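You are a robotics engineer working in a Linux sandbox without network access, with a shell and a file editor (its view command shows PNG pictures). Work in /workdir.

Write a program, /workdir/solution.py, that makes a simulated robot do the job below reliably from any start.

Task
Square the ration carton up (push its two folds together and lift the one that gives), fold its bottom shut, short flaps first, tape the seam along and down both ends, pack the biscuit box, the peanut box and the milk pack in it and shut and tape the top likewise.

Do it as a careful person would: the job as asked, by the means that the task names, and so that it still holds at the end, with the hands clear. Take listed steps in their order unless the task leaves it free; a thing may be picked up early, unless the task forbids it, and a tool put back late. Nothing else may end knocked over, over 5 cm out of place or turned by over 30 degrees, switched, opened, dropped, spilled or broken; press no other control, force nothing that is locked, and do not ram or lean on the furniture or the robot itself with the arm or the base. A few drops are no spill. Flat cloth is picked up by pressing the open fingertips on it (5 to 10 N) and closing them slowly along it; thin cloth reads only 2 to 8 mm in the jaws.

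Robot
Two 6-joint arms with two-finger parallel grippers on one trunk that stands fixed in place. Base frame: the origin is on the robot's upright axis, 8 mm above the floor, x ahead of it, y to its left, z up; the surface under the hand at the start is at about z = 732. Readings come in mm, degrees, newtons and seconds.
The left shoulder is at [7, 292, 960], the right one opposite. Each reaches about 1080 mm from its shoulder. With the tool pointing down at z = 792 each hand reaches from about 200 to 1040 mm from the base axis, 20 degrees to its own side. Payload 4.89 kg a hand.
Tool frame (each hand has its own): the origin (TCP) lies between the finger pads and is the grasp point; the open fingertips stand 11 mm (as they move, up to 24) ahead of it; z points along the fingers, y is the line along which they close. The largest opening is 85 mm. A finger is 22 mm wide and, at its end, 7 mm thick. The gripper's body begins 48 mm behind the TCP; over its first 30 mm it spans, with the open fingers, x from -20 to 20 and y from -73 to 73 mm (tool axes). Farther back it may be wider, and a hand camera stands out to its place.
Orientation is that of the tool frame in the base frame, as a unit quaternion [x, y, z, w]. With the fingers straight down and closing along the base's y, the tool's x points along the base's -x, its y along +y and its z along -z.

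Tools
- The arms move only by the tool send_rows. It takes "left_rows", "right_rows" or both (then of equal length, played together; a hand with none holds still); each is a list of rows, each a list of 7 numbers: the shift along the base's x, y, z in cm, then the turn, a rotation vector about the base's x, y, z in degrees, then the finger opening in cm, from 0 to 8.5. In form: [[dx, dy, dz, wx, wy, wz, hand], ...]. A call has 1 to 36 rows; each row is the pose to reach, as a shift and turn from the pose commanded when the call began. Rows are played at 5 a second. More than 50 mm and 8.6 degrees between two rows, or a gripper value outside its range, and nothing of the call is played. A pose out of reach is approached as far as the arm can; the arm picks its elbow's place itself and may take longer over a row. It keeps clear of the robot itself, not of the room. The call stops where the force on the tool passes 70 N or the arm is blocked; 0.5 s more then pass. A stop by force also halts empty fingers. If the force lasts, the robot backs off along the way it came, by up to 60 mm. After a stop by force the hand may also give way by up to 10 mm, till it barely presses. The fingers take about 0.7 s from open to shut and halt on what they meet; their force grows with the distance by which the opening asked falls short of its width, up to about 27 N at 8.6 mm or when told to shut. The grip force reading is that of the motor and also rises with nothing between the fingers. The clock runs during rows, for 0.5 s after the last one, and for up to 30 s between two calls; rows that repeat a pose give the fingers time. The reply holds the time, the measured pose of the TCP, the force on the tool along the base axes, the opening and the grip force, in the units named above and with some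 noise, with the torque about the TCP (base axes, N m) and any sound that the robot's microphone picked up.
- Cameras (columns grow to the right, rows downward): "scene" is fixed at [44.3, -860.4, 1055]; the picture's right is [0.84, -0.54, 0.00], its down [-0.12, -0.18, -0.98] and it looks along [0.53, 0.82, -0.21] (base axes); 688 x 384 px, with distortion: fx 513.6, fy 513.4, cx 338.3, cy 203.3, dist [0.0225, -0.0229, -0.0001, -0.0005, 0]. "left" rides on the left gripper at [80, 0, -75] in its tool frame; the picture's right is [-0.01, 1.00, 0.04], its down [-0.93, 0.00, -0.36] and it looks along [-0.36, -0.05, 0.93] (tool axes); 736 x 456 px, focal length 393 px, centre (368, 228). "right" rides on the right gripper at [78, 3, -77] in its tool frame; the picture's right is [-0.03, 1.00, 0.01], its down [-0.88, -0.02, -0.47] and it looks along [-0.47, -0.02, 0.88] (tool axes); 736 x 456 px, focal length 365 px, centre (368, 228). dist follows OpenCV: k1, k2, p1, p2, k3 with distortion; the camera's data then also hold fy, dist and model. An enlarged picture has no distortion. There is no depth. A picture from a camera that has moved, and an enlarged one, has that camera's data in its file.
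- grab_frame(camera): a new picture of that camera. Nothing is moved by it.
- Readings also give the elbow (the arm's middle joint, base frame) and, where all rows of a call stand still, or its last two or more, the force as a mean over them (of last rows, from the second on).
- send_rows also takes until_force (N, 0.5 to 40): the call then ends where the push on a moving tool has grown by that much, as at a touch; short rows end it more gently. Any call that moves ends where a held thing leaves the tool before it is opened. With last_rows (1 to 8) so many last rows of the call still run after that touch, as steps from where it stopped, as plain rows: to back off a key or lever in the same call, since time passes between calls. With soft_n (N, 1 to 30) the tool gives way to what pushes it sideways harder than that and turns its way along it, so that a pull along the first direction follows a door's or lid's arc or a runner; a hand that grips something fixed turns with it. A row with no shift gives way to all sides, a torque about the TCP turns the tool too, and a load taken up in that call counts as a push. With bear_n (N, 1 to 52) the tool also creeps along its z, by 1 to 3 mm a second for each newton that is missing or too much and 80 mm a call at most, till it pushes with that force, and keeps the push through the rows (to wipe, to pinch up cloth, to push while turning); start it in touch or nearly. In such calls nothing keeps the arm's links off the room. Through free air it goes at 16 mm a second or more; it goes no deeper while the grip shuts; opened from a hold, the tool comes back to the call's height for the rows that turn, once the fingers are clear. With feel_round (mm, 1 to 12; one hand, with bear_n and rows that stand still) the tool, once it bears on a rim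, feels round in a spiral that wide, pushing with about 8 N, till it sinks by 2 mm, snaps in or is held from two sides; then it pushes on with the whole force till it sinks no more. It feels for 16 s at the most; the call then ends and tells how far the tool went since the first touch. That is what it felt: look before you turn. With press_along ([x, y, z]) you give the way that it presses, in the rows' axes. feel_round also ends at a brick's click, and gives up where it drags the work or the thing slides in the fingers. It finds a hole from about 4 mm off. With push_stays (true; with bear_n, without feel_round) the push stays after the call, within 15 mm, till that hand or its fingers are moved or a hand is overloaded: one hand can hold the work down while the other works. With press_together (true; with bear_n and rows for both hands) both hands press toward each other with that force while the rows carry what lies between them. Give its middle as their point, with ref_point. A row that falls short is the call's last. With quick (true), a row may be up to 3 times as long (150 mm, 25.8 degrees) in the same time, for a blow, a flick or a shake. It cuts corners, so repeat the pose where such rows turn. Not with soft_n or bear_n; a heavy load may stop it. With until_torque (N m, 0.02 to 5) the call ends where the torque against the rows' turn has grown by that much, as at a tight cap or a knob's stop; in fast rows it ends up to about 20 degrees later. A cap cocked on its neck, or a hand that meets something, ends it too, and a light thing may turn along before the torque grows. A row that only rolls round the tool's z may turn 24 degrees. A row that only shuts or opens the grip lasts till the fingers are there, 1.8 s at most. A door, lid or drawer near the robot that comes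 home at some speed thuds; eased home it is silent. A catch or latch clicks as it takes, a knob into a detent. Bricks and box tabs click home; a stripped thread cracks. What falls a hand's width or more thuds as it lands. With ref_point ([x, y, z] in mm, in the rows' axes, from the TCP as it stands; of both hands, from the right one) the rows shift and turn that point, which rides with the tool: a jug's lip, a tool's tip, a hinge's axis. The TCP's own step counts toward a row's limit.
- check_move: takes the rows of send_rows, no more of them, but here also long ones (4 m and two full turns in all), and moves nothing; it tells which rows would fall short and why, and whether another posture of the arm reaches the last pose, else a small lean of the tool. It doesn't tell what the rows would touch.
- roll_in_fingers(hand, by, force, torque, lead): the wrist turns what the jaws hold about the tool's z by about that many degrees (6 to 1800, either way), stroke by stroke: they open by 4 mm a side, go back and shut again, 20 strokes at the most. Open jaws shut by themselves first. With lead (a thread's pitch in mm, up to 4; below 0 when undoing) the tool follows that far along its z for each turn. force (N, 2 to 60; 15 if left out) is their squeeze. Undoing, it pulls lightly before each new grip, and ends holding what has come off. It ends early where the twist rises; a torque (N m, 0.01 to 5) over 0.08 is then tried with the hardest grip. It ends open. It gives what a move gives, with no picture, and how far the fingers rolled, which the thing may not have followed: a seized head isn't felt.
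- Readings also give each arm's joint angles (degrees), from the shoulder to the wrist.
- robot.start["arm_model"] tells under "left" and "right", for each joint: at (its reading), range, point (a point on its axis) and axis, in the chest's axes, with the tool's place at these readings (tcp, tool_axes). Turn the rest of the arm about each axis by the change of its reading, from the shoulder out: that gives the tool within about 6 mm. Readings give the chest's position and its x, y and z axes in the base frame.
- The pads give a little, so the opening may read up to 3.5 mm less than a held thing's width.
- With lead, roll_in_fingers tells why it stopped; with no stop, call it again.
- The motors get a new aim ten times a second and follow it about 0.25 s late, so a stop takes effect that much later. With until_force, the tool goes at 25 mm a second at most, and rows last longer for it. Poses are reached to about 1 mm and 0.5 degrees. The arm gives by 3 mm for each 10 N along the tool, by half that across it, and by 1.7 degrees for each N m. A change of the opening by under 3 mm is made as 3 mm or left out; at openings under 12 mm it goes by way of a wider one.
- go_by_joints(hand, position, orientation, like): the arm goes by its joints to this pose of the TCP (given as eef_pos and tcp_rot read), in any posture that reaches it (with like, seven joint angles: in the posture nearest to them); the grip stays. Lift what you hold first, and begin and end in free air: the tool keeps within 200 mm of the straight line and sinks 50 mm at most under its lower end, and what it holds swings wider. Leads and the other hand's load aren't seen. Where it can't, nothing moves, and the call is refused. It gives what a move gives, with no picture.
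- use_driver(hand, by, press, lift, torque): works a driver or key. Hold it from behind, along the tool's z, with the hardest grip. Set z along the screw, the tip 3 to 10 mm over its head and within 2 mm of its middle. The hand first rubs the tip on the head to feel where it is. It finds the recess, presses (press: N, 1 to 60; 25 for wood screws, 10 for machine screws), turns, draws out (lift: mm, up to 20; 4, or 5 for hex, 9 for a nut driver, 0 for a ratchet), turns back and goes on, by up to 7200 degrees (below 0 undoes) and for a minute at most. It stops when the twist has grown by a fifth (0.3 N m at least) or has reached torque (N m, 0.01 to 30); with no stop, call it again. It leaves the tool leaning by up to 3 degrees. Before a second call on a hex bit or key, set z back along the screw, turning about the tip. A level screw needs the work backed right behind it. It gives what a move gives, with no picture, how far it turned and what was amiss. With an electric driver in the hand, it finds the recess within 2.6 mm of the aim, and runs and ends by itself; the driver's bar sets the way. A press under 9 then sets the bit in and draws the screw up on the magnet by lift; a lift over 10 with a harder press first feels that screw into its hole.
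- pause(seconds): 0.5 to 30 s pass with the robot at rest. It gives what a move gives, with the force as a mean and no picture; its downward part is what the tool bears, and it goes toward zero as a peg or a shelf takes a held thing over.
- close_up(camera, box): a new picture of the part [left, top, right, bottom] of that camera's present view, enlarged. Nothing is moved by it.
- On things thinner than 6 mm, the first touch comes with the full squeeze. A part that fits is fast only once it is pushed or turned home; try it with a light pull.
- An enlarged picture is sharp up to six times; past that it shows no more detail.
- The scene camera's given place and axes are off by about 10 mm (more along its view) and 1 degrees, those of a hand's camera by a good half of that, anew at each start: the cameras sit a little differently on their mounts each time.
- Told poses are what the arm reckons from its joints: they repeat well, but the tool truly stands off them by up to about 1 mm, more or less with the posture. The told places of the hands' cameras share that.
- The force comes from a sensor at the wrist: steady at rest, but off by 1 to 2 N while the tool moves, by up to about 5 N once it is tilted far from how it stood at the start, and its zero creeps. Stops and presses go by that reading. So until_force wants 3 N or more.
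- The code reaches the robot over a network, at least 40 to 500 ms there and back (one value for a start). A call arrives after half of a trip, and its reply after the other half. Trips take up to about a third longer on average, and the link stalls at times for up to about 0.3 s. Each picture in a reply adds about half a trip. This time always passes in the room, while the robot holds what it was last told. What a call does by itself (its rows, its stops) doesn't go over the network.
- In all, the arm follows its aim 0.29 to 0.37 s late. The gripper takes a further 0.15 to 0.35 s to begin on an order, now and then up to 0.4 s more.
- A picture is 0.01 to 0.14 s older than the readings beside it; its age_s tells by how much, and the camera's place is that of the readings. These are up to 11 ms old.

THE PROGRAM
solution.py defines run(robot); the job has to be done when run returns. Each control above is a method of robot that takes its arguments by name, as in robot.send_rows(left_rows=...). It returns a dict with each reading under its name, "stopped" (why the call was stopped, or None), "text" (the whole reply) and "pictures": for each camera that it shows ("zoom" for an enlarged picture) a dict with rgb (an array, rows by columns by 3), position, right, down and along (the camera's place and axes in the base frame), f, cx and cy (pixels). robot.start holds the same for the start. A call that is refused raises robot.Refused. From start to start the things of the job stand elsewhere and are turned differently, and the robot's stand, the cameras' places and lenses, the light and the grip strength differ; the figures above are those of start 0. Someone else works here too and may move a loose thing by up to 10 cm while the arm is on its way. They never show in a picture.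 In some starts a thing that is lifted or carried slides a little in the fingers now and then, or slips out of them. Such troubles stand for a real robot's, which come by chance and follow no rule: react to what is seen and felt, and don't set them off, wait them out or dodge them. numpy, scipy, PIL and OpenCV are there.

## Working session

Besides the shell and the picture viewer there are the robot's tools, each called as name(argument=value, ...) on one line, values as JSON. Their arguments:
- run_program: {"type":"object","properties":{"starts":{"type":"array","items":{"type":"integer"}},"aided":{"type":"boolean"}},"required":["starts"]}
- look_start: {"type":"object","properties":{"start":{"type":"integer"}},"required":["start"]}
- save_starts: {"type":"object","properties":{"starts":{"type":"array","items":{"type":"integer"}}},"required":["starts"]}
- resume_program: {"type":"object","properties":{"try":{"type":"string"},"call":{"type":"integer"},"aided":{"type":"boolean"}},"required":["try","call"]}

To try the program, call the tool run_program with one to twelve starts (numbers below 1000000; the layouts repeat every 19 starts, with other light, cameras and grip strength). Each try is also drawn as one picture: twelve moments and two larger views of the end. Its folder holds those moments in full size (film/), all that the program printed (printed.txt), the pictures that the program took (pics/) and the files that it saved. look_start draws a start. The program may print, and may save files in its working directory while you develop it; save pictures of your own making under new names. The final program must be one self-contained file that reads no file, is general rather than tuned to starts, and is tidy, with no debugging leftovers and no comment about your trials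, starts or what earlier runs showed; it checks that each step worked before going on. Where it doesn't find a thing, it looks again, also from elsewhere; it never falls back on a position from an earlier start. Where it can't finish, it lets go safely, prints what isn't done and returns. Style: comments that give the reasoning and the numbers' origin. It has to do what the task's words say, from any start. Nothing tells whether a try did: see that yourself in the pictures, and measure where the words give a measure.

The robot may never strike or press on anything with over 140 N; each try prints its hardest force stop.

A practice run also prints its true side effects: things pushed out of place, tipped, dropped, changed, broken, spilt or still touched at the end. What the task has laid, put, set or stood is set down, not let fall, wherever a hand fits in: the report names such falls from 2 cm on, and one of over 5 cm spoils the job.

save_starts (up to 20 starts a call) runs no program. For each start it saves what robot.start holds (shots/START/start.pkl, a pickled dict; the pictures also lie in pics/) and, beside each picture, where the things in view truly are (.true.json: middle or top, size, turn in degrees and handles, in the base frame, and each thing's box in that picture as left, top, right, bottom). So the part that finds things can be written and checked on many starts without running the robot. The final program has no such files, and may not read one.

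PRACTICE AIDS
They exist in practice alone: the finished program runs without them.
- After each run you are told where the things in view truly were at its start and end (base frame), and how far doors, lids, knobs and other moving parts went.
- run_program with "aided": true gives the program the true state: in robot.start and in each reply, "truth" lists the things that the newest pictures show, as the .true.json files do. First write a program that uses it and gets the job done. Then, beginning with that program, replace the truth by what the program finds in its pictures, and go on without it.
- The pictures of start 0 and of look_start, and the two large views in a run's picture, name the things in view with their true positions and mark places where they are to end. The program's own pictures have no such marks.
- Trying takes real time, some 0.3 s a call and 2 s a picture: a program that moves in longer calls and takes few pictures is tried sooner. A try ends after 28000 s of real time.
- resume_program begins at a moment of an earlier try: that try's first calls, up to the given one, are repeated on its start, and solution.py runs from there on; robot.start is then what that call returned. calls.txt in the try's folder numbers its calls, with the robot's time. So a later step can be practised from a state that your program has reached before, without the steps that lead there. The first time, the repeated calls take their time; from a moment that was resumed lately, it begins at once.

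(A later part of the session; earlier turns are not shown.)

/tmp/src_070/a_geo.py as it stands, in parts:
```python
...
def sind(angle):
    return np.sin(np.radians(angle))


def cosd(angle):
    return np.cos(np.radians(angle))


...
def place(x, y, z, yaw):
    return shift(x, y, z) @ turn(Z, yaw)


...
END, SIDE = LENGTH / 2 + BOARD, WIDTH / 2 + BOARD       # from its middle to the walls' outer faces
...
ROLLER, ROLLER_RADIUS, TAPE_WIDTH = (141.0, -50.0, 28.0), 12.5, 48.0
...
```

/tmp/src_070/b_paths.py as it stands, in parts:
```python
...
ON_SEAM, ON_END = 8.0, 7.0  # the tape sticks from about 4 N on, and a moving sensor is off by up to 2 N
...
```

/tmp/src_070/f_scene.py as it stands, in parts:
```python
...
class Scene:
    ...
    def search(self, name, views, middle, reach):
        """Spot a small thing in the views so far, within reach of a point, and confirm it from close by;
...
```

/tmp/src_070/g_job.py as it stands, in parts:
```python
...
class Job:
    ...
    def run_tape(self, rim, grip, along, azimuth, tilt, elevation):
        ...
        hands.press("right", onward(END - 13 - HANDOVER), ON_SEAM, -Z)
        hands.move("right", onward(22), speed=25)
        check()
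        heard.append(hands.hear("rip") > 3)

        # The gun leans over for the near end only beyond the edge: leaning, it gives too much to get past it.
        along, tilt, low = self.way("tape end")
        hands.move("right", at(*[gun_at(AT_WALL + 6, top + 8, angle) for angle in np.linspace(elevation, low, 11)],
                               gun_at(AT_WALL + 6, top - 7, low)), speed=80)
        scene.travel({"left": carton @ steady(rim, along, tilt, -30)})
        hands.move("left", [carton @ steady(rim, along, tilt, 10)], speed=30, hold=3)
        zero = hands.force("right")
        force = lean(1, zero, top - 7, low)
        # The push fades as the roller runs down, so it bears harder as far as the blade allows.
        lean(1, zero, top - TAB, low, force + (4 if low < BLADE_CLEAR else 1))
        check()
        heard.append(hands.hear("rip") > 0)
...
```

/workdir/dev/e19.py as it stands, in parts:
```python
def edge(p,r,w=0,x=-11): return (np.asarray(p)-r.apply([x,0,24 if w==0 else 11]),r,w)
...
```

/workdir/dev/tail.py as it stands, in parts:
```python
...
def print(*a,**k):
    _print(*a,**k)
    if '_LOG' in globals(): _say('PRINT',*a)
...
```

```bash
cd /workdir && cat src/b_paths.py
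```

```text
# ------------------------------------------------------------------------------------ the paths
# Each path is a list of (left pose, right pose) in the frame of the flat or of the standing carton.

def finger(x, y, z, azimuth, tilt, opening=SHUT, edge=-PAD):
    """The pose with one edge of the fingertips at a point. The camera faces that azimuth and the wrist
    leans toward it, so edge -PAD leads in a push and edge +PAD is the lowest."""
    return place(x, y, z, azimuth) @ turn(Y, tilt) @ turn(X, 180) @ shift(-edge, 0, -tip_ahead(opening))


def mirrored(pose):
    """The right hand's pose, and the left one's opposite it."""
    return [turn(Z, 180) @ pose, pose]


def drag_grip(axis, tilt):
    """Two fingertips on the flat, far enough apart to turn it against the table's friction."""
    return FLAT_MIDDLE @ turn(Z, axis) @ np.array(mirrored(finger(100, 0, 2 * BOARD, 0, tilt, edge=PAD)))


def fold_grip(push, height=0.0):
    """The fingers' edges at the flat's two folds. Flat faces would clamp both layers and lock it; an
    edge low on the fold that stays and one high on the fold that gives make it buckle open."""
    return [finger(-LENGTH / 2 + push, 0, 3 + height, 180, 6), finger(LENGTH / 2 + WIDTH - push, 0, 9 + height, 0, 15)]


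def opened_to(angle):
    """The fingers in both folds with the short walls at that angle. The push that starts the opening
    fades out; past square the lower fold rises too, so that the hands stay apart."""
    push = np.interp(angle, (5, 10, 20, 30, 50, 90), (9, 7, 4, 2, 0, -1))
    low_tilt, high_tilt = np.interp(angle, (55, 88), (6, 27)), np.interp(angle, (45, 85), (15, 30))
    rock = max(np.degrees((2 * PAD * sind(low_tilt) - 2.3) / LENGTH), angle - 88)
    pivot = np.array([LENGTH / 2, 0, 3.3])
    low = pivot + LENGTH * (Z * sind(rock) - X * cosd(rock))
    high = pivot + WIDTH * (X * cosd(angle - rock) + Z * sind(angle - rock))
    inward = push * (high - low) / norm(high - low)
    return [finger(*(low + inward), 180, low_tilt), finger(*(high - inward), 0, high_tilt)]


def off_folds():
    """Straight out of the folds: back along the arc the fingers would drag the carton with them."""
    return [[finger(-118, 0, 12, 180, 27), finger(125, 0, 150, 0, 30)],
            [finger(-135, 0, 30, 180, 30), finger(150, 0, 155, 0, 30)],
            [finger(-140, 0, 130, 180, 30), finger(150, 0, 190, 0, 30)]]


SQUEEZE_OPENING = 70.0      # four fingertips that far apart carry the carton's weight without twisting


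def quarter_turn(half, profile, way, lean, tilt):
    """Squeeze two opposite walls, half from the middle along x, and roll the carton by 90 degrees about x
    in that way (1 or -1). profile holds its corners (y, z) round the walls' middle; lean shifts the
    wrists' sweep. Returns the parts: approach, squeeze, carry and set down, let go."""
    def hands(angle, gap, air):
        height = max(-(y * sind(way * angle) + z * cosd(way * angle)) for y, z in profile) + air
        frame = shift(z=height) @ turn(X, way * (angle - 45) + lean)
        return [frame @ pose for pose in mirrored(finger(half + gap, 0, 0, 0, tilt, SQUEEZE_OPENING))]

    grip = -4                                           # the arms' give makes about 12 N of this
    return ([hands(0, 25, 70), hands(0, 22, 0)], [hands(0, grip, 0)],
            [hands(angle, grip, 14) for angle in range(0, 91, 10)] + [hands(90, grip, air) for air in (9, 4, 0.5)],
            [hands(90, 6, 0.5), hands(90, 10, 3), hands(90, 22, 70)])


TUBE_PROFILE = list(itertools.product((-SPAN, SPAN), (-SIDE, SIDE)))


def turn_over_parts(second, way, lean, tilt):
    """One of the two quarter turns, end over end and held by the long walls, that bring the top up."""
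    lying = itertools.product((way * SPAN, -way * HEIGHT / 2), (-END, END))
    inverted = itertools.product((-END, END), (-SPAN, HEIGHT / 2))
    return [turn(Z, 90) @ np.array(part) for part in quarter_turn(SIDE, list(lying if second else inverted), way, lean, tilt)]


def flap_pinch(rim, azimuth, roll, tilt):
    """One hand's grip on the upright flap at that azimuth."""
    out = (SIDE if azimuth % 180 else END) - BOARD / 2
    return turn(Z, azimuth) @ finger(out, 0, rim + FLAP - 30, roll, tilt, edge=0)


def on_flap(wall, crease, angle, tilt):
    """A finger pushing the flap at +x inward to that angle from upright. On a flap that leans outward
    it follows the free edge; after that it bears 55 mm from the crease, for a light push."""
    radius, hinge = 55, wall - BOARD / 2
    if angle < 0:
        return finger(hinge + 2 - FLAP * sind(angle), 0, crease + FLAP * cosd(angle) + radius - FLAP, 0, tilt)
    edge = -PAD
    if angle + tilt > 90:       # now the finger's other edge bears; it slides outward to keep clear of the wall
        edge, radius = PAD, np.interp(angle, (100, 145), (radius - 2 * PAD, 48))
    return finger(hinge - radius * sind(angle) + BOARD / 2 * cosd(angle), 0,
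                  crease + radius * cosd(angle) + BOARD / 2 * sind(angle), 0, min(tilt, 166 - angle), edge=edge)


def short_flaps_at(rim, angle, swap, left_tilt, right_tilt):
    return [turn(Z, azimuth + 180 * swap) @ on_flap(END, rim - SHORT_DROP, angle, tilt)
            for azimuth, tilt in ((180, left_tilt), (0, right_tilt))]


OUTSIDE = {RIM_INVERTED: -20, RIM_UPRIGHT: -75}     # angles that are well outside the open long flaps


def long_flaps_at(rim, angle, tilt):
    return mirrored(turn(Z, 90) @ on_flap(SIDE, rim, angle, tilt))


def spread_at(angle, tilt):
    """Both long top flaps pushed outward from inside."""
    radius = 58
    return mirrored(finger(0, SIDE - BOARD / 2 + radius * sind(angle) - BOARD / 2 * cosd(angle),
                           RIM_UPRIGHT + radius * cosd(angle) + BOARD / 2 * sind(angle), 90, tilt, edge=PAD))


def goods_grip(size, azimuth, pitch, offset):
    """The tool's pose in the frame of a box or pack. The wrist pitches away from the camera, so that
    camera and plug block both fit between the carton's long walls; a tall pack is taken a little deeper."""
    return turn(Z, azimuth) @ shift(offset, 0, size[2] - (8 if size[2] > 60 else -1)) @ turn(Y, -pitch) @ turn(X, 180)


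OVER = (100.0, 75.0)        # how far over its grip a hand waits: for the goods, and for the gun
LIFT = 130.0                # lifted that far, one of the goods clears the others
OVER_SLOT = 195.0           # that far over its slot a thing clears the upright flaps


def box_drag(size, azimuth, tilt):
    """The fingertips on the middle of a box's top."""
    return finger(0, 0, size[2], azimuth, tilt, edge=PAD * np.sign(tilt))


def goods_slot(end, azimuth):
    """Where a thing is let go in the carton: in the middle (end 0), or crosswise at an end (1 or -1). The
    knuckles keep the tool 70 mm from an end wall, so there it leans inward and the box is set down on an edge."""
    lean = 13 * end
    return shift(55 * end, 0, BOARD + abs(end) * (SHORT_DROP + 5)) @ turn(Y, -lean) @ turn(Z, azimuth)


def top_of(rim):
    """Height of the shut long flaps' outer face."""
    return rim + 2.5


def straddle(rim, along, azimuth, tilt, depth=0.0):
    """The open left hand with one finger on each long flap."""
    return finger(along, 0, top_of(rim) - depth, azimuth, tilt, OPEN, PAD)


def steady(rim, along, tilt, depth=0.0):
    """The open left hand on its own flap, beside the tape, to hold the carton against the roller."""
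    return finger(along, -50, top_of(rim) - depth, -90, tilt, OPEN, PAD)


def gun_grip(slant):
    """The tool's pose in the gun's frame: across the handle, the wrist slanted toward the butt. The grip
    is as near to the heavy roll as the fingers, and the camera behind the butt, allow."""
    return shift(np.interp(slant, (30, 45), (-48, -61)), HANDLE[1, 3], ROLLER[2]) @ turn(Y, 180 - slant) @ shift(z=-12)


GUN_GRIP = gun_grip(45)      # for taping: a steep slant gives the pads the longest hold on the handle


def butt_grip(slant, roll):
    """Likewise, but so near to the butt that the gun can swing through between the fingers. A slant
    of over 90 degrees comes from the plate's side."""
    return shift(-116, HANDLE[1, 3], ROLLER[2]) @ turn(Y, 180 - slant) @ shift(z=-5) @ turn(Z, roll)


def gun_hoisting(lie, roll, slant, ahead):
    """From over the butt of a gun that lies in that way, down to it and up until the gun hangs from the upright hand."""
    return [shift(part * ahead, 0, height) @ lie @ butt_grip(90 + lie[2, 2] * ((1 - part) * slant - 90), roll)
            for part, height in ((0, OVER[1]), (0, 0), (0.15, 120), (0.5, 240), (1, 310))]


def gun_laying(roll, slant):
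    """Stand the hanging gun on its nose and lower the butt to just over the table, which pivots the gun
    between the pads. Any steeper at the outset, the nose would jam."""
    path = [NOSE @ turn(Y, elevation) @ inv(NOSE) @ butt_grip(angle, roll) for elevation, angle in np.linspace((62, 90), (4, slant), 9)]
    return [shift(z=50) @ path[0], *path]


def gun_tipping(lie, side, pitch, roll):
    """Take a gun that stands on edge by the handle's root, lean it to one side well past its balance,
    which is at about 25 degrees, and draw the fingers away from under it."""
    grip = shift(*apply(lie, [(-62, HANDLE[1, 3], ROLLER[2])])[0]) @ turn(Y, 180 - pitch) @ turn(Z, roll) @ shift(z=-12)
    leaning = [shift(y=side * ROLLER[2]) @ turn(X, -side * angle) @ shift(y=-side * ROLLER[2]) @ grip for angle in range(0, 46, 9)]
    return [shift(z=OVER[1]) @ grip, *leaning, leaning[-1] @ shift(z=-90)]


def swung(gun, angle):
    """The lying gun turned about its roll, where most of its weight rests."""
    return gun @ shift(*ROLL) @ turn(Z, angle) @ inv(shift(*ROLL))


def rake_grip(size, azimuth, pitch):
    """The tool on the very top of a standing pack, which then lengthens the fingers."""
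    return shift(z=size[2]) @ turn(Z, azimuth) @ turn(X, 180) @ turn(Y, pitch)


def raking(gun, angle, size, azimuth, tilt, roll):
    """Hook the foot of that pack over the gun's butt, 24 mm past the handle and 10 under its top, and swing the gun."""
    hook = HANDLE @ shift(-45, np.sign(angle) * (HANDLE_SIZE[1] / 2 + 24), HANDLE_SIZE[2] - 10)
    path = [finger(*(swung(gun, part) @ hook)[:3, 3], azimuth, tilt, edge=size[1] / 2)
            @ shift(z=tip_ahead(SHUT) - size[2]) @ turn(Z, roll) for part in np.linspace(0, angle, 5)]
    return np.array([shift(z=60) @ path[0], *path])


def gun_at(along, height, elevation):
    """The upright gun with its roller's axis over the seam. It runs toward +x and its handle rises
    from there by the elevation."""
    return shift(along, 0, height) @ turn(Y, 180 - elevation) @ turn(X, -90) @ shift(*np.negative(ROLLER))


TAB = 56.0                  # how far down each end wall the roller goes; the leaflet shows about half way
AT_WALL = END + ROLLER_RADIUS
BLADE_CLEAR, CUT = 44.0, 53.0   # elevations: the blade just clears the last wall, and it bites
HANDOVER = -20.0            # where the roller waits, with enough tape down to hold both flaps
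ON_SEAM, ON_END = 8.0, 7.0  # the tape sticks from about 4 N on, and a moving sensor is off by up to 2 N


def gun_on(end, height, elevation, force):
    """Where to send the gun for its roller to bear on the far (-1) or the near (1) end wall. The roller is on
    a long lever: it gives by 2 mm a newton across the gun and by 0.25 along it. From about 6 N on the
    fingers yield too, which takes up any error in the wall's place."""
    normal, axis = np.array([end, 0]), np.array([cosd(elevation), sind(elevation)])
    give = force * (2 * normal - 1.75 * (normal @ axis) * axis)
    return gun_at(*((end * AT_WALL, height) - give), elevation)


def tape_start(rim, elevation):
    """The gun's way from over the seam to the foot of the strip."""
    top = top_of(rim)
    return [gun_at(HANDOVER - 10, top + 70, elevation), gun_at(HANDOVER - 10, top + 24, elevation),
            gun_at(-AT_WALL - 14, top + 28, elevation), gun_at(-AT_WALL - 14, top - TAB, elevation)]


def tape_end(rim):
    """The gun's way off the carton after the cut."""
    top = top_of(rim)
    return [gun_at(AT_WALL + 16, top - TAB + 4, CUT), gun_at(AT_WALL + 16, top + 20, 62), gun_at(AT_WALL, top + 70, 75)]
```

```bash
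cd /workdir && grep -E "lean/|held gun|way tape|locate_carton" runs/071_start144/log.txt | cut -c1-150 | sed -n '1,80p'; ls runs/071_start144/film | head -30
```

```text
76 t121 T/locate_carton L(0.7 1.1 0.6) R(-0.3 -0.5 1.0) g34,33 w 0.0 0.0  
78 # fit locate_carton/find_things/persist (454.1 -144.7 738.2 -77.9) [] 0.72 from (454.1 -144.0 738.2 -78.1)
90 t143 T/locate_carton L(1.3 0.6 0.9) R(-0.8 0.7 0.5) g34,33 w 0.0 0.0  
92 # fit locate_carton/drag_flat/square_up (516.5 -183.3 738.2 -98.2) [] 0.75 from (520.9 -184.2 738.2 -100.0)
107 t188 T/locate_carton L(0.3 0.7 0.9) R(-0.3 0.1 0.7) g34,34 w 0.0 0.0  
109 # fit locate_carton/square_up/persist (518.1 -184.3 734.1 -98.9) [88.3] 0.63 from (516.5 -183.3 734.1 -98.2)
119 t210 T/locate_carton L(1.6 0.6 1.1) R(-0.5 -0.3 1.2) g36,32 w 0.0 0.0  
121 # fit locate_carton/roll/stand_up (518.6 -183.5 734.1 -99.9) [87.3 -0.7 -0.2 -0.4  0.3] 0.74 from (518.1 -184.3 734.1 -98.9)
147 t256 T/locate_carton L(1.0 0.8 0.7) R(-1.0 -0.5 1.2) g35,35 w 0.0 0.0  
149 # fit locate_carton/pull/slide_to_work (494.7 -89.5 734.1 -21.5) [84.2 -1.4  1.5  1.2 -3.8] 0.83 from (504.0 -96.0 734.1 -20.0)
159 t291 T/locate_carton L(0.8 0.4 1.4) R(-0.7 0.0 1.2) g35,35 w 0.0 0.0  
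161 # fit locate_carton/fold_short/persist (493.7 -90.7 734.1 156.6) [88.1 87.8 87.8 -4.7 -2. ] 0.65 from (494.7 -89.5 734.1 158.5)
170 t321 T/locate_carton L(0.4 0.5 1.1) R(-0.8 0.0 1.2) g36,35 w 0.0 0.0  
172 # fit locate_carton/fold_long/persist (494.0 -90.9 734.1 157.5) [88.4 89.8 89.9 58.7 48.4] 0.85 from (493.7 -90.7 734.1 156.6)
187 # way tape start (80, 0, 28, 86) 35
195 # held gun [[-0.1 -2.1  5.6]] 0.53
200 t379 lean/run_tape/lay_strip L(0.3 2.4 19.7) R(4.4 -1.9 -2.3) g8,44 w 88.1 21.8 rip 
211 # way tape end (-40, 35, 32) 12
216 t424 lean/run_tape/lay_strip L(0.0 -0.8 22.2) R(-5.9 1.1 0.5) g1,44 w 85.4 21.8 rip 
217 t427 lean/run_tape/lay_strip L(0.9 -1.1 21.8) R(-7.8 2.1 1.0) g1,44 w 85.4 21.8 rip 
228 t459 T/locate_carton L(0.9 1.0 1.0) R(-0.5 0.2 1.5) g35,36 w 0.0 0.0  
230 # fit locate_carton/lay_strip/tape (492.8 -89.2 734.1 157.8) [88.3 89.6 89.8 79.3 82.4] 0.79 from (494.0 -90.9 734.1 157.5)
246 t493 T/locate_carton L(1.0 0.7 0.8) R(-0.7 -0.9 1.0) g33,36 w 0.0 0.0  
248 # fit locate_carton/roll/tip_over (494.4 -88.3 734.1 158.6) [91.5] 0.70 from (494.7 -89.5 734.1 158.5)
258 t517 T/locate_carton L(0.7 0.8 0.6) R(-0.6 -0.7 1.1) g34,35 w 0.0 0.0  
260 # fit locate_carton/roll/set_upright (495.3 -90.1 734.1 156.6) [91.9  1.3 -0.2  0.1  0.2] 0.90 from (494.7 -89.5 734.1 158.5)
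270 t540 T/locate_carton L(0.8 0.0 1.3) R(0.0 0.5 0.9) g36,36 w 0.0 0.0  
272 # fit locate_carton/pull/assign_slots (532.6 -134.0 734.1 153.8) [91.9  0.9 -0.2 -0.5  0.5] 0.92 from (535.3 -130.1 734.1 156.6)
281 t568 T/locate_carton L(0.7 0.2 1.2) R(-0.4 -0.4 1.5) g35,36 w 0.0 0.0  
283 # fit locate_carton/spread/persist (533.5 -134.0 734.1 154.2) [ 91.7   0.1   0.4 -50.3 -51.1] 0.66 from (532.6 -134.0 734.1 153.8)
307 t626 T/locate_carton L(0.6 -0.2 1.2) R(-0.7 -0.5 0.9) g35,35 w 0.0 0.0  
309 # fit locate_carton/pack/persist (533.3 -133.4 734.1 154.1) [ 91.8   0.8  -0.  -50.5 -50.7] 0.69 from (533.5 -134.0 734.1 154.2)
333 t682 T/locate_carton L(1.0 -0.3 1.0) R(-0.5 0.3 1.5) g33,36 w 0.0 0.0  
335 # fit locate_carton/pack/persist (533.4 -134.4 734.1 154.4) [ 91.7   0.6   0.  -50.3 -51.3] 0.69 from (533.3 -133.4 734.1 154.1)
359 t739 T/locate_carton L(0.1 1.0 1.6) R(-0.3 0.1 1.2) g36,36 w 0.0 0.0  
361 # fit locate_carton/pack/persist (533.3 -133.8 734.1 154.2) [ 91.9   0.8  -0.1 -50.8 -50.9] 0.69 from (533.4 -134.4 734.1 154.4)
371 t774 T/locate_carton L(0.6 0.3 1.1) R(-0.8 0.7 1.0) g36,36 w 0.0 0.0  
373 # fit locate_carton/fold_short/persist (533.1 -135.1 734.1 154.1) [ 92.5  87.6  87.7 -48.9 -52.5] 0.68 from (533.3 -133.8 734.1 154.2)
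383 t810 T/locate_carton L(0.5 -0.2 1.8) R(0.1 0.1 1.1) g35,36 w 0.0 0.0  
385 # fit locate_carton/fold_long/persist (533.2 -134.2 734.1 154.0) [92.  89.9 89.9 53.9 47.9] 0.83 from (533.1 -135.1 734.1 154.1)
400 # way tape start (80, 0, 28, 81) 30
408 # held gun [[-1.1 -1.9  8. ]] 0.49
413 t868 lean/run_tape/lay_strip L(2.5 0.7 20.9) R(3.6 -3.0 -1.2) g8,44 w 88.1 21.8 rip 
414 t870 lean/run_tape/lay_strip L(1.9 1.1 20.9) R(5.3 -3.6 -0.9) g8,43 w 88.1 21.8  
425 # way tape end (-40, 35, 26) 29
430 t915 lean/run_tape/lay_strip L(-3.6 0.2 20.8) R(-3.5 0.3 2.2) g0,44 w 85.4 21.8 rip 
431 t917 lean/run_tape/lay_strip L(-3.5 0.2 20.6) R(-4.6 0.1 2.9) g1,44 w 85.4 21.8  
432 t919 lean/run_tape/lay_strip L(-3.1 0.2 20.5) R(-5.1 0.6 0.9) g1,44 w 85.4 21.8  
433 t921 lean/run_tape/lay_strip L(-3.0 0.1 20.3) R(-5.6 1.1 1.2) g1,44 w 85.4 21.8  
434 t925 lean/run_tape/lay_strip L(7.5 -3.1 14.8) R(-23.6 7.1 23.9) g2,43 w 86.6 26.1  
450 t963 T/locate_carton L(0.3 0.6 1.1) R(-1.2 0.3 1.0) g33,35 w 0.0 0.0  
452 # fit locate_carton/put_in_order/persist (555.8 -142.0 734.1 156.4) [92.3 89.7 89.9 83.9 81.9] 0.77 from (533.2 -134.2 734.1 154.0)
467 # way tape start (80, 0, 28, 81) 8
475 # held gun [[-1.1 -2.4 10. ]] 0.54
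480 t1021 lean/run_tape/lay_strip L(0.1 1.8 22.8) R(4.3 -2.3 -2.1) g2,44 w 85.4 21.8 rip 
489 # way tape end (-40, 35, 26) 27
494 t1063 lean/run_tape/lay_strip L(-5.2 -0.3 20.7) R(-1.4 -1.1 0.4) g2,44 w 85.4 21.8  
495 t1065 lean/run_tape/lay_strip L(-5.3 -0.2 20.9) R(-0.2 -1.3 -1.0) g1,44 w 85.4 21.8  
496 t1067 lean/run_tape/lay_strip L(-4.9 0.0 20.9) R(-0.8 -1.2 -0.8) g1,44 w 85.4 21.8  
497 t1069 lean/run_tape/lay_strip L(-4.9 -0.2 20.6) R(-0.7 -1.5 -1.2) g1,44 w 85.4 21.8  
509 t1101 T/locate_carton L(-0.3 0.1 1.3) R(-1.2 0.3 1.3) g31,32 w 0.0 0.0  
511 # fit locate_carton/put_in_order/persist (556.4 -142.2 734.1 156.7) [92.3 89.7 89.8 82.1 86.2] 0.74 from (555.8 -142.0 734.1 156.4)
526 # way tape start (80, 0, 28, 81) 7
534 # held gun [[-0.7 -1.8  7.8]] 0.52
539 t1160 lean/run_tape/lay_strip L(-0.3 2.3 23.8) R(4.8 -2.6 -1.7) g1,44 w 85.4 21.8 rip 
548 # way tape end (-40, 35, 26) 27
553 t1202 lean/run_tape/lay_strip L(-2.6 2.5 19.6) R(-3.3 0.2 0.8) g0,44 w 85.4 21.8  
554 t1203 lean/run_tape/lay_strip L(-2.8 2.6 19.7) R(-0.9 -0.5 -0.2) g0,44 w 85.4 21.8  
555 t1205 lean/run_tape/lay_strip L(-2.2 2.3 19.5) R(-4.1 -0.3 0.5) g1,44 w 85.4 21.8  
556 t1207 lean/run_tape/lay_strip L(-2.3 2.3 19.4) R(-2.9 -0.3 1.9) g0,43 w 85.4 21.8  
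568 t1239 T/locate_carton L(0.2 0.6 1.2) R(-1.2 0.0 0.9) g35,33 w 0.0 0.0  
570 # fit locate_carton/put_in_order/persist (557.1 -142.5 734.1 156.5) [92.2 89.7 89.8 82.7 86.5] 0.74 from (556.4 -142.2 734.1 156.7)
585 # way tape start (80, 0, 28, 81) 7
593 # held gun [[-1.  -2.8  9.4]] 0.54
598 t1298 lean/run_tape/lay_strip L(-1.5 2.6 24.6) R(4.4 -2.3 -1.4) g3,44 w 85.4 21.8 rip 
607 # way tape end (-40, 35, 26) 27
612 t1340 lean/run_tape/lay_strip L(-4.0 0.2 21.0) R(-1.9 0.5 -0.3) g2,44 w 85.4 21.8  
613 t1342 lean/run_tape/lay_strip L(-3.8 0.1 21.1) R(-1.3 -0.2 0.3) g2,44 w 85.4 21.8  
614 t1344 lean/run_tape/lay_strip L(-3.5 0.5 20.8) R(-1.2 -1.1 -0.8) g2,44 w 85.4 21.8  
615 t1345 lean/run_tape/lay_strip L(-3.5 0.2 20.8) R(-0.6 -1.0 -0.5) g2,44 w 85.4 21.8  
00_0s.png
01_46s.png
02_86s.png
03_143s.png
04_204s.png
05_321s.png
06_443s.png
07_660s.png
08_774s.png
09_959s.png
10_1124s.png
11_1374s.png
```

View /workdir/runs/071_start144/film.png

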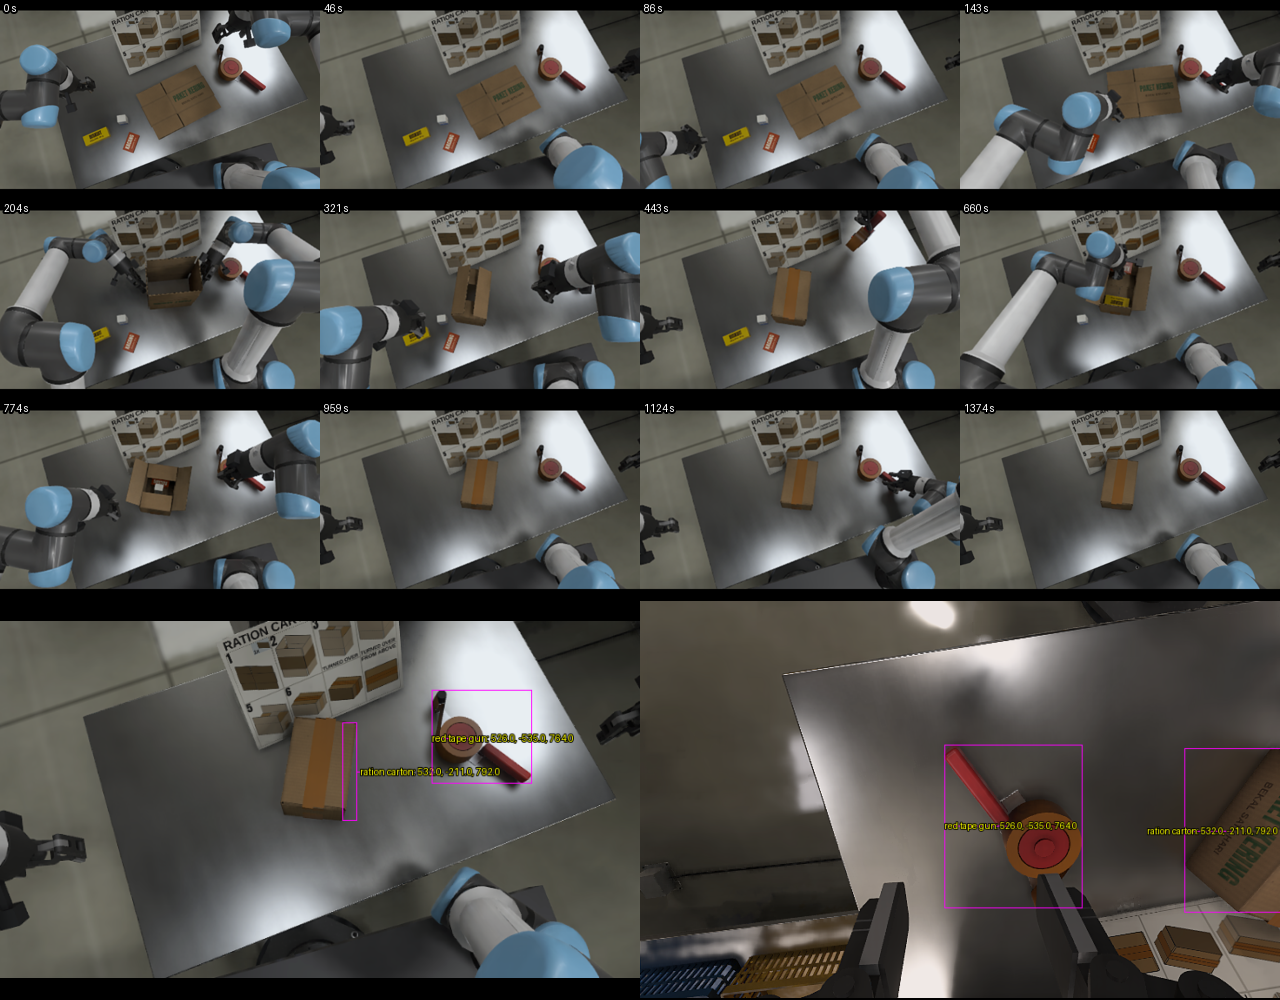

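```bash
cd /workdir && cat > dev/leans.py <<'E'
import sys,glob,re,numpy as np
rows=[]
for p in sys.argv[1:]:
  for f in sorted(glob.glob('runs/%s*/log.txt'%p)):
    L=open(f).read().split('\n'); yaw=0
    for i,l in enumerate(L):
        m=re.search(r'# fit locate_carton\S* \(\S+ \S+ \S+ (\S+)\)',l)
        if m: yaw=float(m[1])
        m=re.search(r'way tape end \((\S+), (\S+), (\S+)\)',l)
        if not m: continue
        a=np.array([np.cos(np.radians(yaw)),np.sin(np.radians(yaw)),0]); zero=None; out=[]
        for l2 in L[i+1:i+25]:
            q=re.search(r' t\d+ (\S+) .*R\((\S+) (\S+) (\S+)\) g\d+,(\d+) w \S+ (\S+) (.*)',l2)
            if not q: continue
            F=np.array([float(x) for x in q.groups()[1:4]])
            if q[1].startswith('lean'): out.append('%.1f/%.1f%s%s'%((F-zero)@a,(F-zero)[2],'w' if float(q[6])>w0+.6 else '',''.join(x[0] for x in q[7].replace(',',' ').split()[:3])))
            elif out: break
            else: zero=F; w0=float(q[6]); g=int(q[5])
        rows.append((int(m[3]),g,f.split('/')[1].replace('_start','/'),' '.join(out)))
for r in sorted(rows): print(*r)
E
python3 dev/leans.py 071 066 061 | cut -c1-110
```

```text
26 22 061/82 5.8/-0.6wr 4.9/-0.1wr
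26 22 061/82 6.8/0.1r 7.3/1.4r
26 23 061/105 5.6/0.6r 7.0/1.0rsr
26 23 061/105 5.8/0.5r 6.7/1.2r
26 26 061/89 7.1/-0.1r 8.6/1.4r
26 27 071/153 5.1/0.3r 6.0/-0.4 7.6/0.6r
26 27 071/153 7.9/0.9r 7.9/1.2r
26 28 061/90 5.1/0.6r 5.9/0.3 7.6/0.9r
26 30 071/148 5.0/-0.3r 5.6/-0.6 7.8/1.3r
26 30 071/148 6.6/0.4r 7.1/1.2r
26 32 071/151 5.8/0.3r 6.9/1.5r
26 32 071/151 7.4/0.5r 7.4/1.2r
26 33 071/152 4.7/1.1r 5.7/0.1 7.6/1.1r
26 33 071/152 5.6/0.7r 6.8/1.1r
26 34 061/87 4.8/-0.5r 5.5/-0.9 7.5/0.7r
26 34 066/135 3.0/0.1r 5.1/-0.3 6.6/0.4 8.0/0.9r
26 34 066/138 3.7/-0.1r 5.9/0.2 7.1/1.1r
26 34 066/138 5.9/0.2r 6.6/0.8r
26 35 061/77 3.9/0.6r 4.7/-0.2 5.9/-0.6 7.8/1.0r
26 35 061/77 5.7/0.5r 6.3/0.9r
26 35 066/134 6.0/0.5r 7.3/1.0r
26 35 066/134 9.8/0.5r 9.9/0.8rsr
26 35 071/145 5.4/-0.2r 6.8/0.2r
26 35 071/145 5.4/-0.2r 7.8/1.1r
26 35 071/147 6.8/-0.4r 7.9/0.8r
26 36 066/129 7.0/0.4r 8.0/-0.2r
26 36 066/129 7.8/-0.3r 8.1/1.0r
26 36 071/149 6.0/0.1r 7.2/0.4r
26 36 071/149 6.4/0.1r 7.7/1.0r
26 37 061/78 5.3/0.2r 7.5/1.0r
26 38 061/78 6.6/-0.5r 6.9/1.6r
26 38 066/83 5.3/0.1r 7.4/0.8r
26 38 071/150 5.9/0.4r 7.8/1.4r
26 39 061/83 8.1/1.8r 7.6/1.3r
26 39 066/83 7.2/0.0r 8.8/0.2r
26 39 066/92 5.2/0.4r 6.4/0.1 8.9/1.1r
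26 39 066/92 9.5/-0.2r 9.4/0.7r
26 40 061/124 4.6/0.3r 4.9/-1.1 6.0/-0.4 7.1/0.0r
26 40 066/143 3.9/-0.8r 4.9/-0.8 5.5/-0.9 7.7/1.2r
26 40 066/143 4.4/0.1 4.7/-0.2r 4.9/-0.4 6.3/-0.6 8.7/1.4r
26 41 061/124 1.9/0.1 3.8/-0.6r 5.4/-0.2 8.1/0.4r
26 41 071/146 4.8/0.4r 6.4/0.7 7.6/1.3r
26 41 071/146 7.0/0.1r 8.6/1.5r
26 42 066/125 6.6/0.4r 9.6/1.9r
26 43 066/139 5.0/0.0r 6.2/0.3 7.6/1.0r
26 43 066/139 5.5/0.0r 5.9/1.2r
26 43 071/144 3.2/1.9r 4.1/2.6 4.7/0.6 5.4/0.9 24.2/23.6w
26 44 061/80 7.7/0.8r 8.4/1.2r
26 44 071/144 1.1/0.8 -0.1/-0.6 0.5/-0.4 0.3/-0.8
26 44 071/144 2.0/0.1 1.2/0.7 0.7/-0.4 0.2/-0.1
26 44 071/144 3.9/1.2 1.5/0.2 4.5/0.9 3.4/2.3
26 45 066/80 7.8/0.0r 9.0/1.4r
32 26 061/89 6.7/-0.6r 7.3/0.4wrsr
32 28 061/90 4.3/0.4r 5.7/0.5 6.9/1.8wr
32 33 061/87 6.4/-0.3r 7.4/1.6r
32 34 066/135 5.7/-0.3r 7.4/0.9r
32 35 071/147 5.1/-0.2r 6.6/0.4 7.6/0.4r
32 42 066/125 7.4/-0.4r 8.0/0.3r
32 44 066/80 6.0/0.3r 8.5/1.3r
32 44 071/144 6.3/0.3r 8.5/0.8r
38 38 071/150 5.9/-0.5r 8.0/1.1r
```

```bash
cd /workdir && cat dev/ed.py && grep -n "gun_on\|top - 7" src/*.py && python3 - <<'E'
import re
p='src/b_paths.py'; s=open(p).read()
old='''fingers yield too, which takes up any error in the wall's place."""
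    normal, axis = np.array([end, 0]), np.array([cosd(elevation), sind(elevation)])
    give = force * (2 * normal - 1.75 * (normal @ axis) * axis)
'''
new='''fingers yield too, which takes up any error in the wall's place. What is asked for beyond the usual force
    makes up for such an error and goes level: upward, it would take the roller over the edge."""
    normal, axis = np.array([end, 0]), np.array([cosd(elevation), sind(elevation)])
    give = (2 * normal - 1.75 * (normal @ axis) * axis) * (force, min(force, ON_END))
'''
assert old in s; s=s.replace(old,new)
old='''AT_WALL = END + ROLLER_RADIUS
'''
new='''UNDER_EDGE = 11.0           # from that far under the top on, the roller meets the wall and not its crease
AT_WALL = END + ROLLER_RADIUS
'''
assert old in s; s=s.replace(old,new); open(p,'w').write(s)
p='src/g_job.py'; s=open(p).read(); s=s.replace('top - 7, low','top - UNDER_EDGE, low'); open(p,'w').write(s)
E
dev/mk.sh resume 071_start144 17
```

```text
def sub(p,*pairs):
    p='/workdir/'+p; s=open(p).read()
    for a,b in zip(pairs[::2],pairs[1::2]):
        assert s.count(a)==1,(p,a,s.count(a)); s=s.replace(a,b)
    open(p,'w').write(s)
def between(p,a,b,new):
    p='/workdir/'+p; s=open(p).read(); assert s.count(a)==1,(a,s.count(a)); i=s.index(a); j=s.index(b,i+len(a)) if b else len(s)
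    open(p,'w').write(s[:i]+new+s[j:])
src/b_paths.py:217:def gun_on(end, height, elevation, force):
src/g_job.py:562:                hands.move("right", at(gun_on(end, height, angle, force)), speed=25, hold=3)
src/g_job.py:600:                               gun_at(AT_WALL + 6, top - 7, low)), speed=80)
src/g_job.py:604:        force = lean(1, zero, top - 7, low)
src/g_job.py:609:        hands.move("right", at(*[gun_on(1, top - TAB, angle, 5) for angle in np.arange(low + 3, CUT + 1, 3)]), speed=60, hold=2)
385 # STAGE 17 tape the top
```

resume_program(try="071_start144", call=385, aided=true)

```text
start 144: the program ran to its end; ended at 966 s after 67 calls; force stops 0; side effects: none; picture: runs/072_start144/film.png
truly, at the start (base frame, mm): ration carton middle [456.0, -147.0, 737.0], turned -78.0 degrees; biscuit box middle [401.0, 203.0, 755.0], turned -81.0 degrees; ration carton inside top [407.0, -157.0, 809.0], turned -78.0 degrees; peanut box middle [333.0, 54.0, 752.0], turned -35.0 degrees; milk pack middle [440.0, 66.0, 784.0], turned -97.0 degrees; red tape gun middle [529.0, -539.0, 764.0], turned 34.0 degrees; ration carton back top flap middle [574.0, -265.0, 746.0], turned to 0.0 degrees (shut 90.0, open 0.0); ration carton back wall middle [485.0, -284.0, 746.0], turned to 178.0 degrees (shut 90.0, open 0.0); ration carton left top flap middle [534.0, -95.0, 743.0], turned to 0.0 degrees (shut 90.0, open 0.0); ration carton back bottom flap middle [395.0, -303.0, 746.0], turned to 0.0 degrees (shut 90.0, open 0.0); leaflet middle [797.0, -205.0, 868.0], turned -80.0 degrees; ration carton left wall middle [448.0, -113.0, 743.0], turned to 2.0 degrees (shut 90.0, open 0.0); ration carton front top flap middle [545.0,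 -128.0, 737.0], turned to 0.0 degrees (shut 90.0, open 0.0)
truly, at the end (base frame, mm): ration carton middle [506.0, -201.0, 792.0], turned 154.0 degrees; red tape gun middle [527.0, -536.0, 764.0], turned 34.0 degrees
truly, parts that move: ration carton back top flap turns from 90 (shut) to 0 (open) degrees: 0 at the start, -88.9 to 90.3 on the way, 90.3 at the end; ration carton back wall turns from 90 (shut) to 0 (open) degrees: 178 at the start, 45 to 178 on the way, 92 at the end; ration carton left top flap turns from 90 (shut) to 0 (open) degrees: 0 at the start, 0 to 145.7 on the way, 90 at the end; ration carton back bottom flap turns from 90 (shut) to 0 (open) degrees: 0 at the start, -1.4 to 90.3 on the way, 90 at the end; ration carton left wall turns from 90 (shut) to 0 (open) degrees: 2 at the start, 2 to 135 on the way, 88 at the end; ration carton front top flap turns from 90 (shut) to 0 (open) degrees: 0 at the start, -88.1 to 90.3 on the way, 90.3 at the end; ration carton left bottom flap turns from 90 (shut) to 0 (open) degrees: 0 at the start, 0 to 145.4 on the way, 89.7 at the end; ration carton front bottom flap turns from 90 (shut) to 0 (open) degrees: 0 at the start, -1.4 to 90.3 on the way, 90 at the end
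real 200
```

```bash
cd /workdir && grep -E "lean/|run_tape|tape heard|tape bare" runs/072_start144/log.txt | cut -c1-140 | tail -14; cat dev/tabs.py; python3 dev/tabs.py 072_start144 066_start134 061_start105 061_start89
```

```text
422 t891 T/run_tape L(-0.6 0.1 0.3) R(-0.6 -0.1 6.2) g0,44 w 85.0 21.8  
423 t896 press/run_tape/lay_strip L(-0.6 0.1 0.1) R(0.0 -0.8 5.1) g0,44 w 85.0 21.8 rip, rip, rip 
424 t898 run_tape/lay_strip/tape L(-0.7 0.1 0.3) R(-0.7 -0.3 -2.2) g0,43 w 85.0 21.8  
425 t904 run_tape/lay_strip/tape L(-0.4 -0.1 0.4) R(-0.5 -1.5 0.4) g0,43 w 85.0 21.8  
427 t908 T/run_tape L(0.0 -0.2 1.6) R(-0.3 -2.1 -0.3) g0,44 w 85.0 21.8  
428 t911 run_tape/lay_strip/tape L(-4.9 1.5 20.3) R(-0.4 -1.9 0.0) g0,44 w 85.4 21.8  
429 t914 lean/run_tape/lay_strip L(-4.6 1.1 20.2) R(-4.4 0.1 -0.8) g1,44 w 85.4 21.8  
430 t916 lean/run_tape/lay_strip L(-4.7 0.8 20.4) R(-5.0 0.7 -0.6) g1,44 w 85.4 21.8 rip 
431 t919 lean/run_tape/lay_strip L(-2.4 -0.3 19.8) R(-6.8 1.4 0.2) g1,44 w 85.4 21.8 rip 
432 t922 run_tape/lay_strip/tape L(-2.2 -0.1 20.0) R(-5.2 1.8 -1.9) g0,44 w 85.4 21.8 snap 
433 t926 run_tape/lay_strip/tape L(-2.5 -0.2 20.0) R(-1.1 -0.9 -2.2) g1,44 w 85.4 21.8  
434 t928 run_tape/lay_strip/tape L(-0.1 0.4 1.0) R(-1.0 -0.9 -2.3) g0,44 w 85.0 21.8  
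434 # tape heard [True, True, True]
450 # tape bare False
"""tabs.py RUN...: tab lengths from the checking views, and the wall forces."""
exec(open('/workdir/dev/off.py').read())
def contrast(views,carton,points,normal):
    across = TAPE_WIDTH / 2 + np.array([-10, -6, 6, 10])
    grid = apply(carton, np.array(points)[:, None] + np.append(across, -across)[:, None] * Y); c=np.full(len(points),-1.0)
    for view in views:
        rays, pixels = view.pose()[:3, 3] - grid.mean(1), view.project(grid)
        clear = (rays @ carton[:3, :3] @ normal > 0.2 * norm(rays, axis=1)) & (sample(view.free, pixels).min(1) > 0.99)
        steps = np.diff(np.log(sample(view.rgb, pixels) + 4).reshape(-1, 2, 2, 2, 3).mean(3), axis=2)[:, :, 0]
        c[clear] = np.maximum(c, np.sqrt(np.maximum(steps.prod(1).sum(1), 0)))[clear]
    return c
ims=[]
for run in sys.argv[1:]:
    cams,V=load_views('runs/'+run,lambda r:'looks_bare' in r['tag']); L=open('runs/'+run+'/log.txt').read().split('\n')
    n17=[int(l.split()[0]) for l in L if 'STAGE' in l and 'tape the top' in l] or [1e9]
    F=lambda l:np.array(re.search(r'R\((.*?)\)',l)[1].split(),float); M=[l for l in L if ' R(' in l]
    fs=[]; z=None
    for i,l in enumerate(M):
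        if ' lean/' in l:
            if ' lean/' not in M[i-1]: z=F(M[i-1]); fs.append('')
            fs[-1]+='%.1f/%s '%(norm((F(l)-z)[:2]),re.search(r' w \S+ (\S+)',l)[1])
    for k in range(0,len(V),2):
        views=V[k:k+2]; carton=views[0].r['known']['carton']; top=top_of(RIM_INVERTED if views[0].r['n']<n17[0] else RIM_UPRIGHT)
        out=[]; row=[]
        for v,e in zip(views,(-1,1)):
            d=np.arange(8,100); c=contrast(views,carton,[(e*END,0,top-z) for z in d],e*X); ref=np.median(c[:20])
            out.append('%s mm (%.2f)'%(d[np.argmax(np.append(c[:-1]<0.45*ref,True)&(d>20))] if ref>0 else '?',ref))
            zz,yy=np.meshgrid(np.arange(0,100),np.arange(-45,45)); P=apply(carton,np.dstack([0*zz+e*END,yy,top-zz]))
            row.append(sample(v.rgb,v.project(P))[:,::e])
        xx,yy=np.meshgrid(np.arange(-108,108),np.arange(-45,45)); row.insert(1,sample(views[1].rgb,views[1].project(apply(carton,np.dstack([xx,yy,0*xx+top])))))
        im=(255*(np.hstack(row)/255)**0.6).astype(np.uint8); im[::4,[50,-50]]=255; im=np.ascontiguousarray(np.pad(im,((2,2),(4,4),(0,0)))); cv2.putText(im,run,(110,14),0,0.4,(0,0,255),1); ims.append(im)
        print(run,out,fs[k:k+2])
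ims+=[0*ims[0]]*(-len(ims)%2)
Image.fromarray(np.vstack([np.hstack(ims[i:i+2]) for i in range(0,len(ims),2)])).save('dev/m.png')
072_start144 ['? mm (-1.00)', '99 mm (0.69)'] ['5.6/21.8 ', '4.5/21.8 5.3/21.8 7.2/21.8 ']
066_start134 ['? mm (-1.00)', '61 mm (0.71)'] ['5.4/22.0 ', '6.1/22.0 7.4/22.0 ']
066_start134 ['? mm (-1.00)', '99 mm (0.43)'] ['5.9/22.0 ', '9.8/22.0 10.0/22.4 ']
061_start105 ['? mm (-1.00)', '60 mm (0.50)'] ['6.0/22.1 ', '5.8/22.1 6.7/22.4 ']
061_start105 ['? mm (-1.00)', '99 mm (0.56)'] ['5.9/22.4 ', '5.6/22.1 7.0/22.4 ']
061_start89 ['60 mm (0.33)', '59 mm (0.51)'] ['5.4/22.0 ', '7.3/22.0 8.6/22.3 ']
061_start89 ['58 mm (0.30)', '57 mm (0.48)'] ['5.6/22.0 ', '6.7/22.3 7.4/22.9 ']
```

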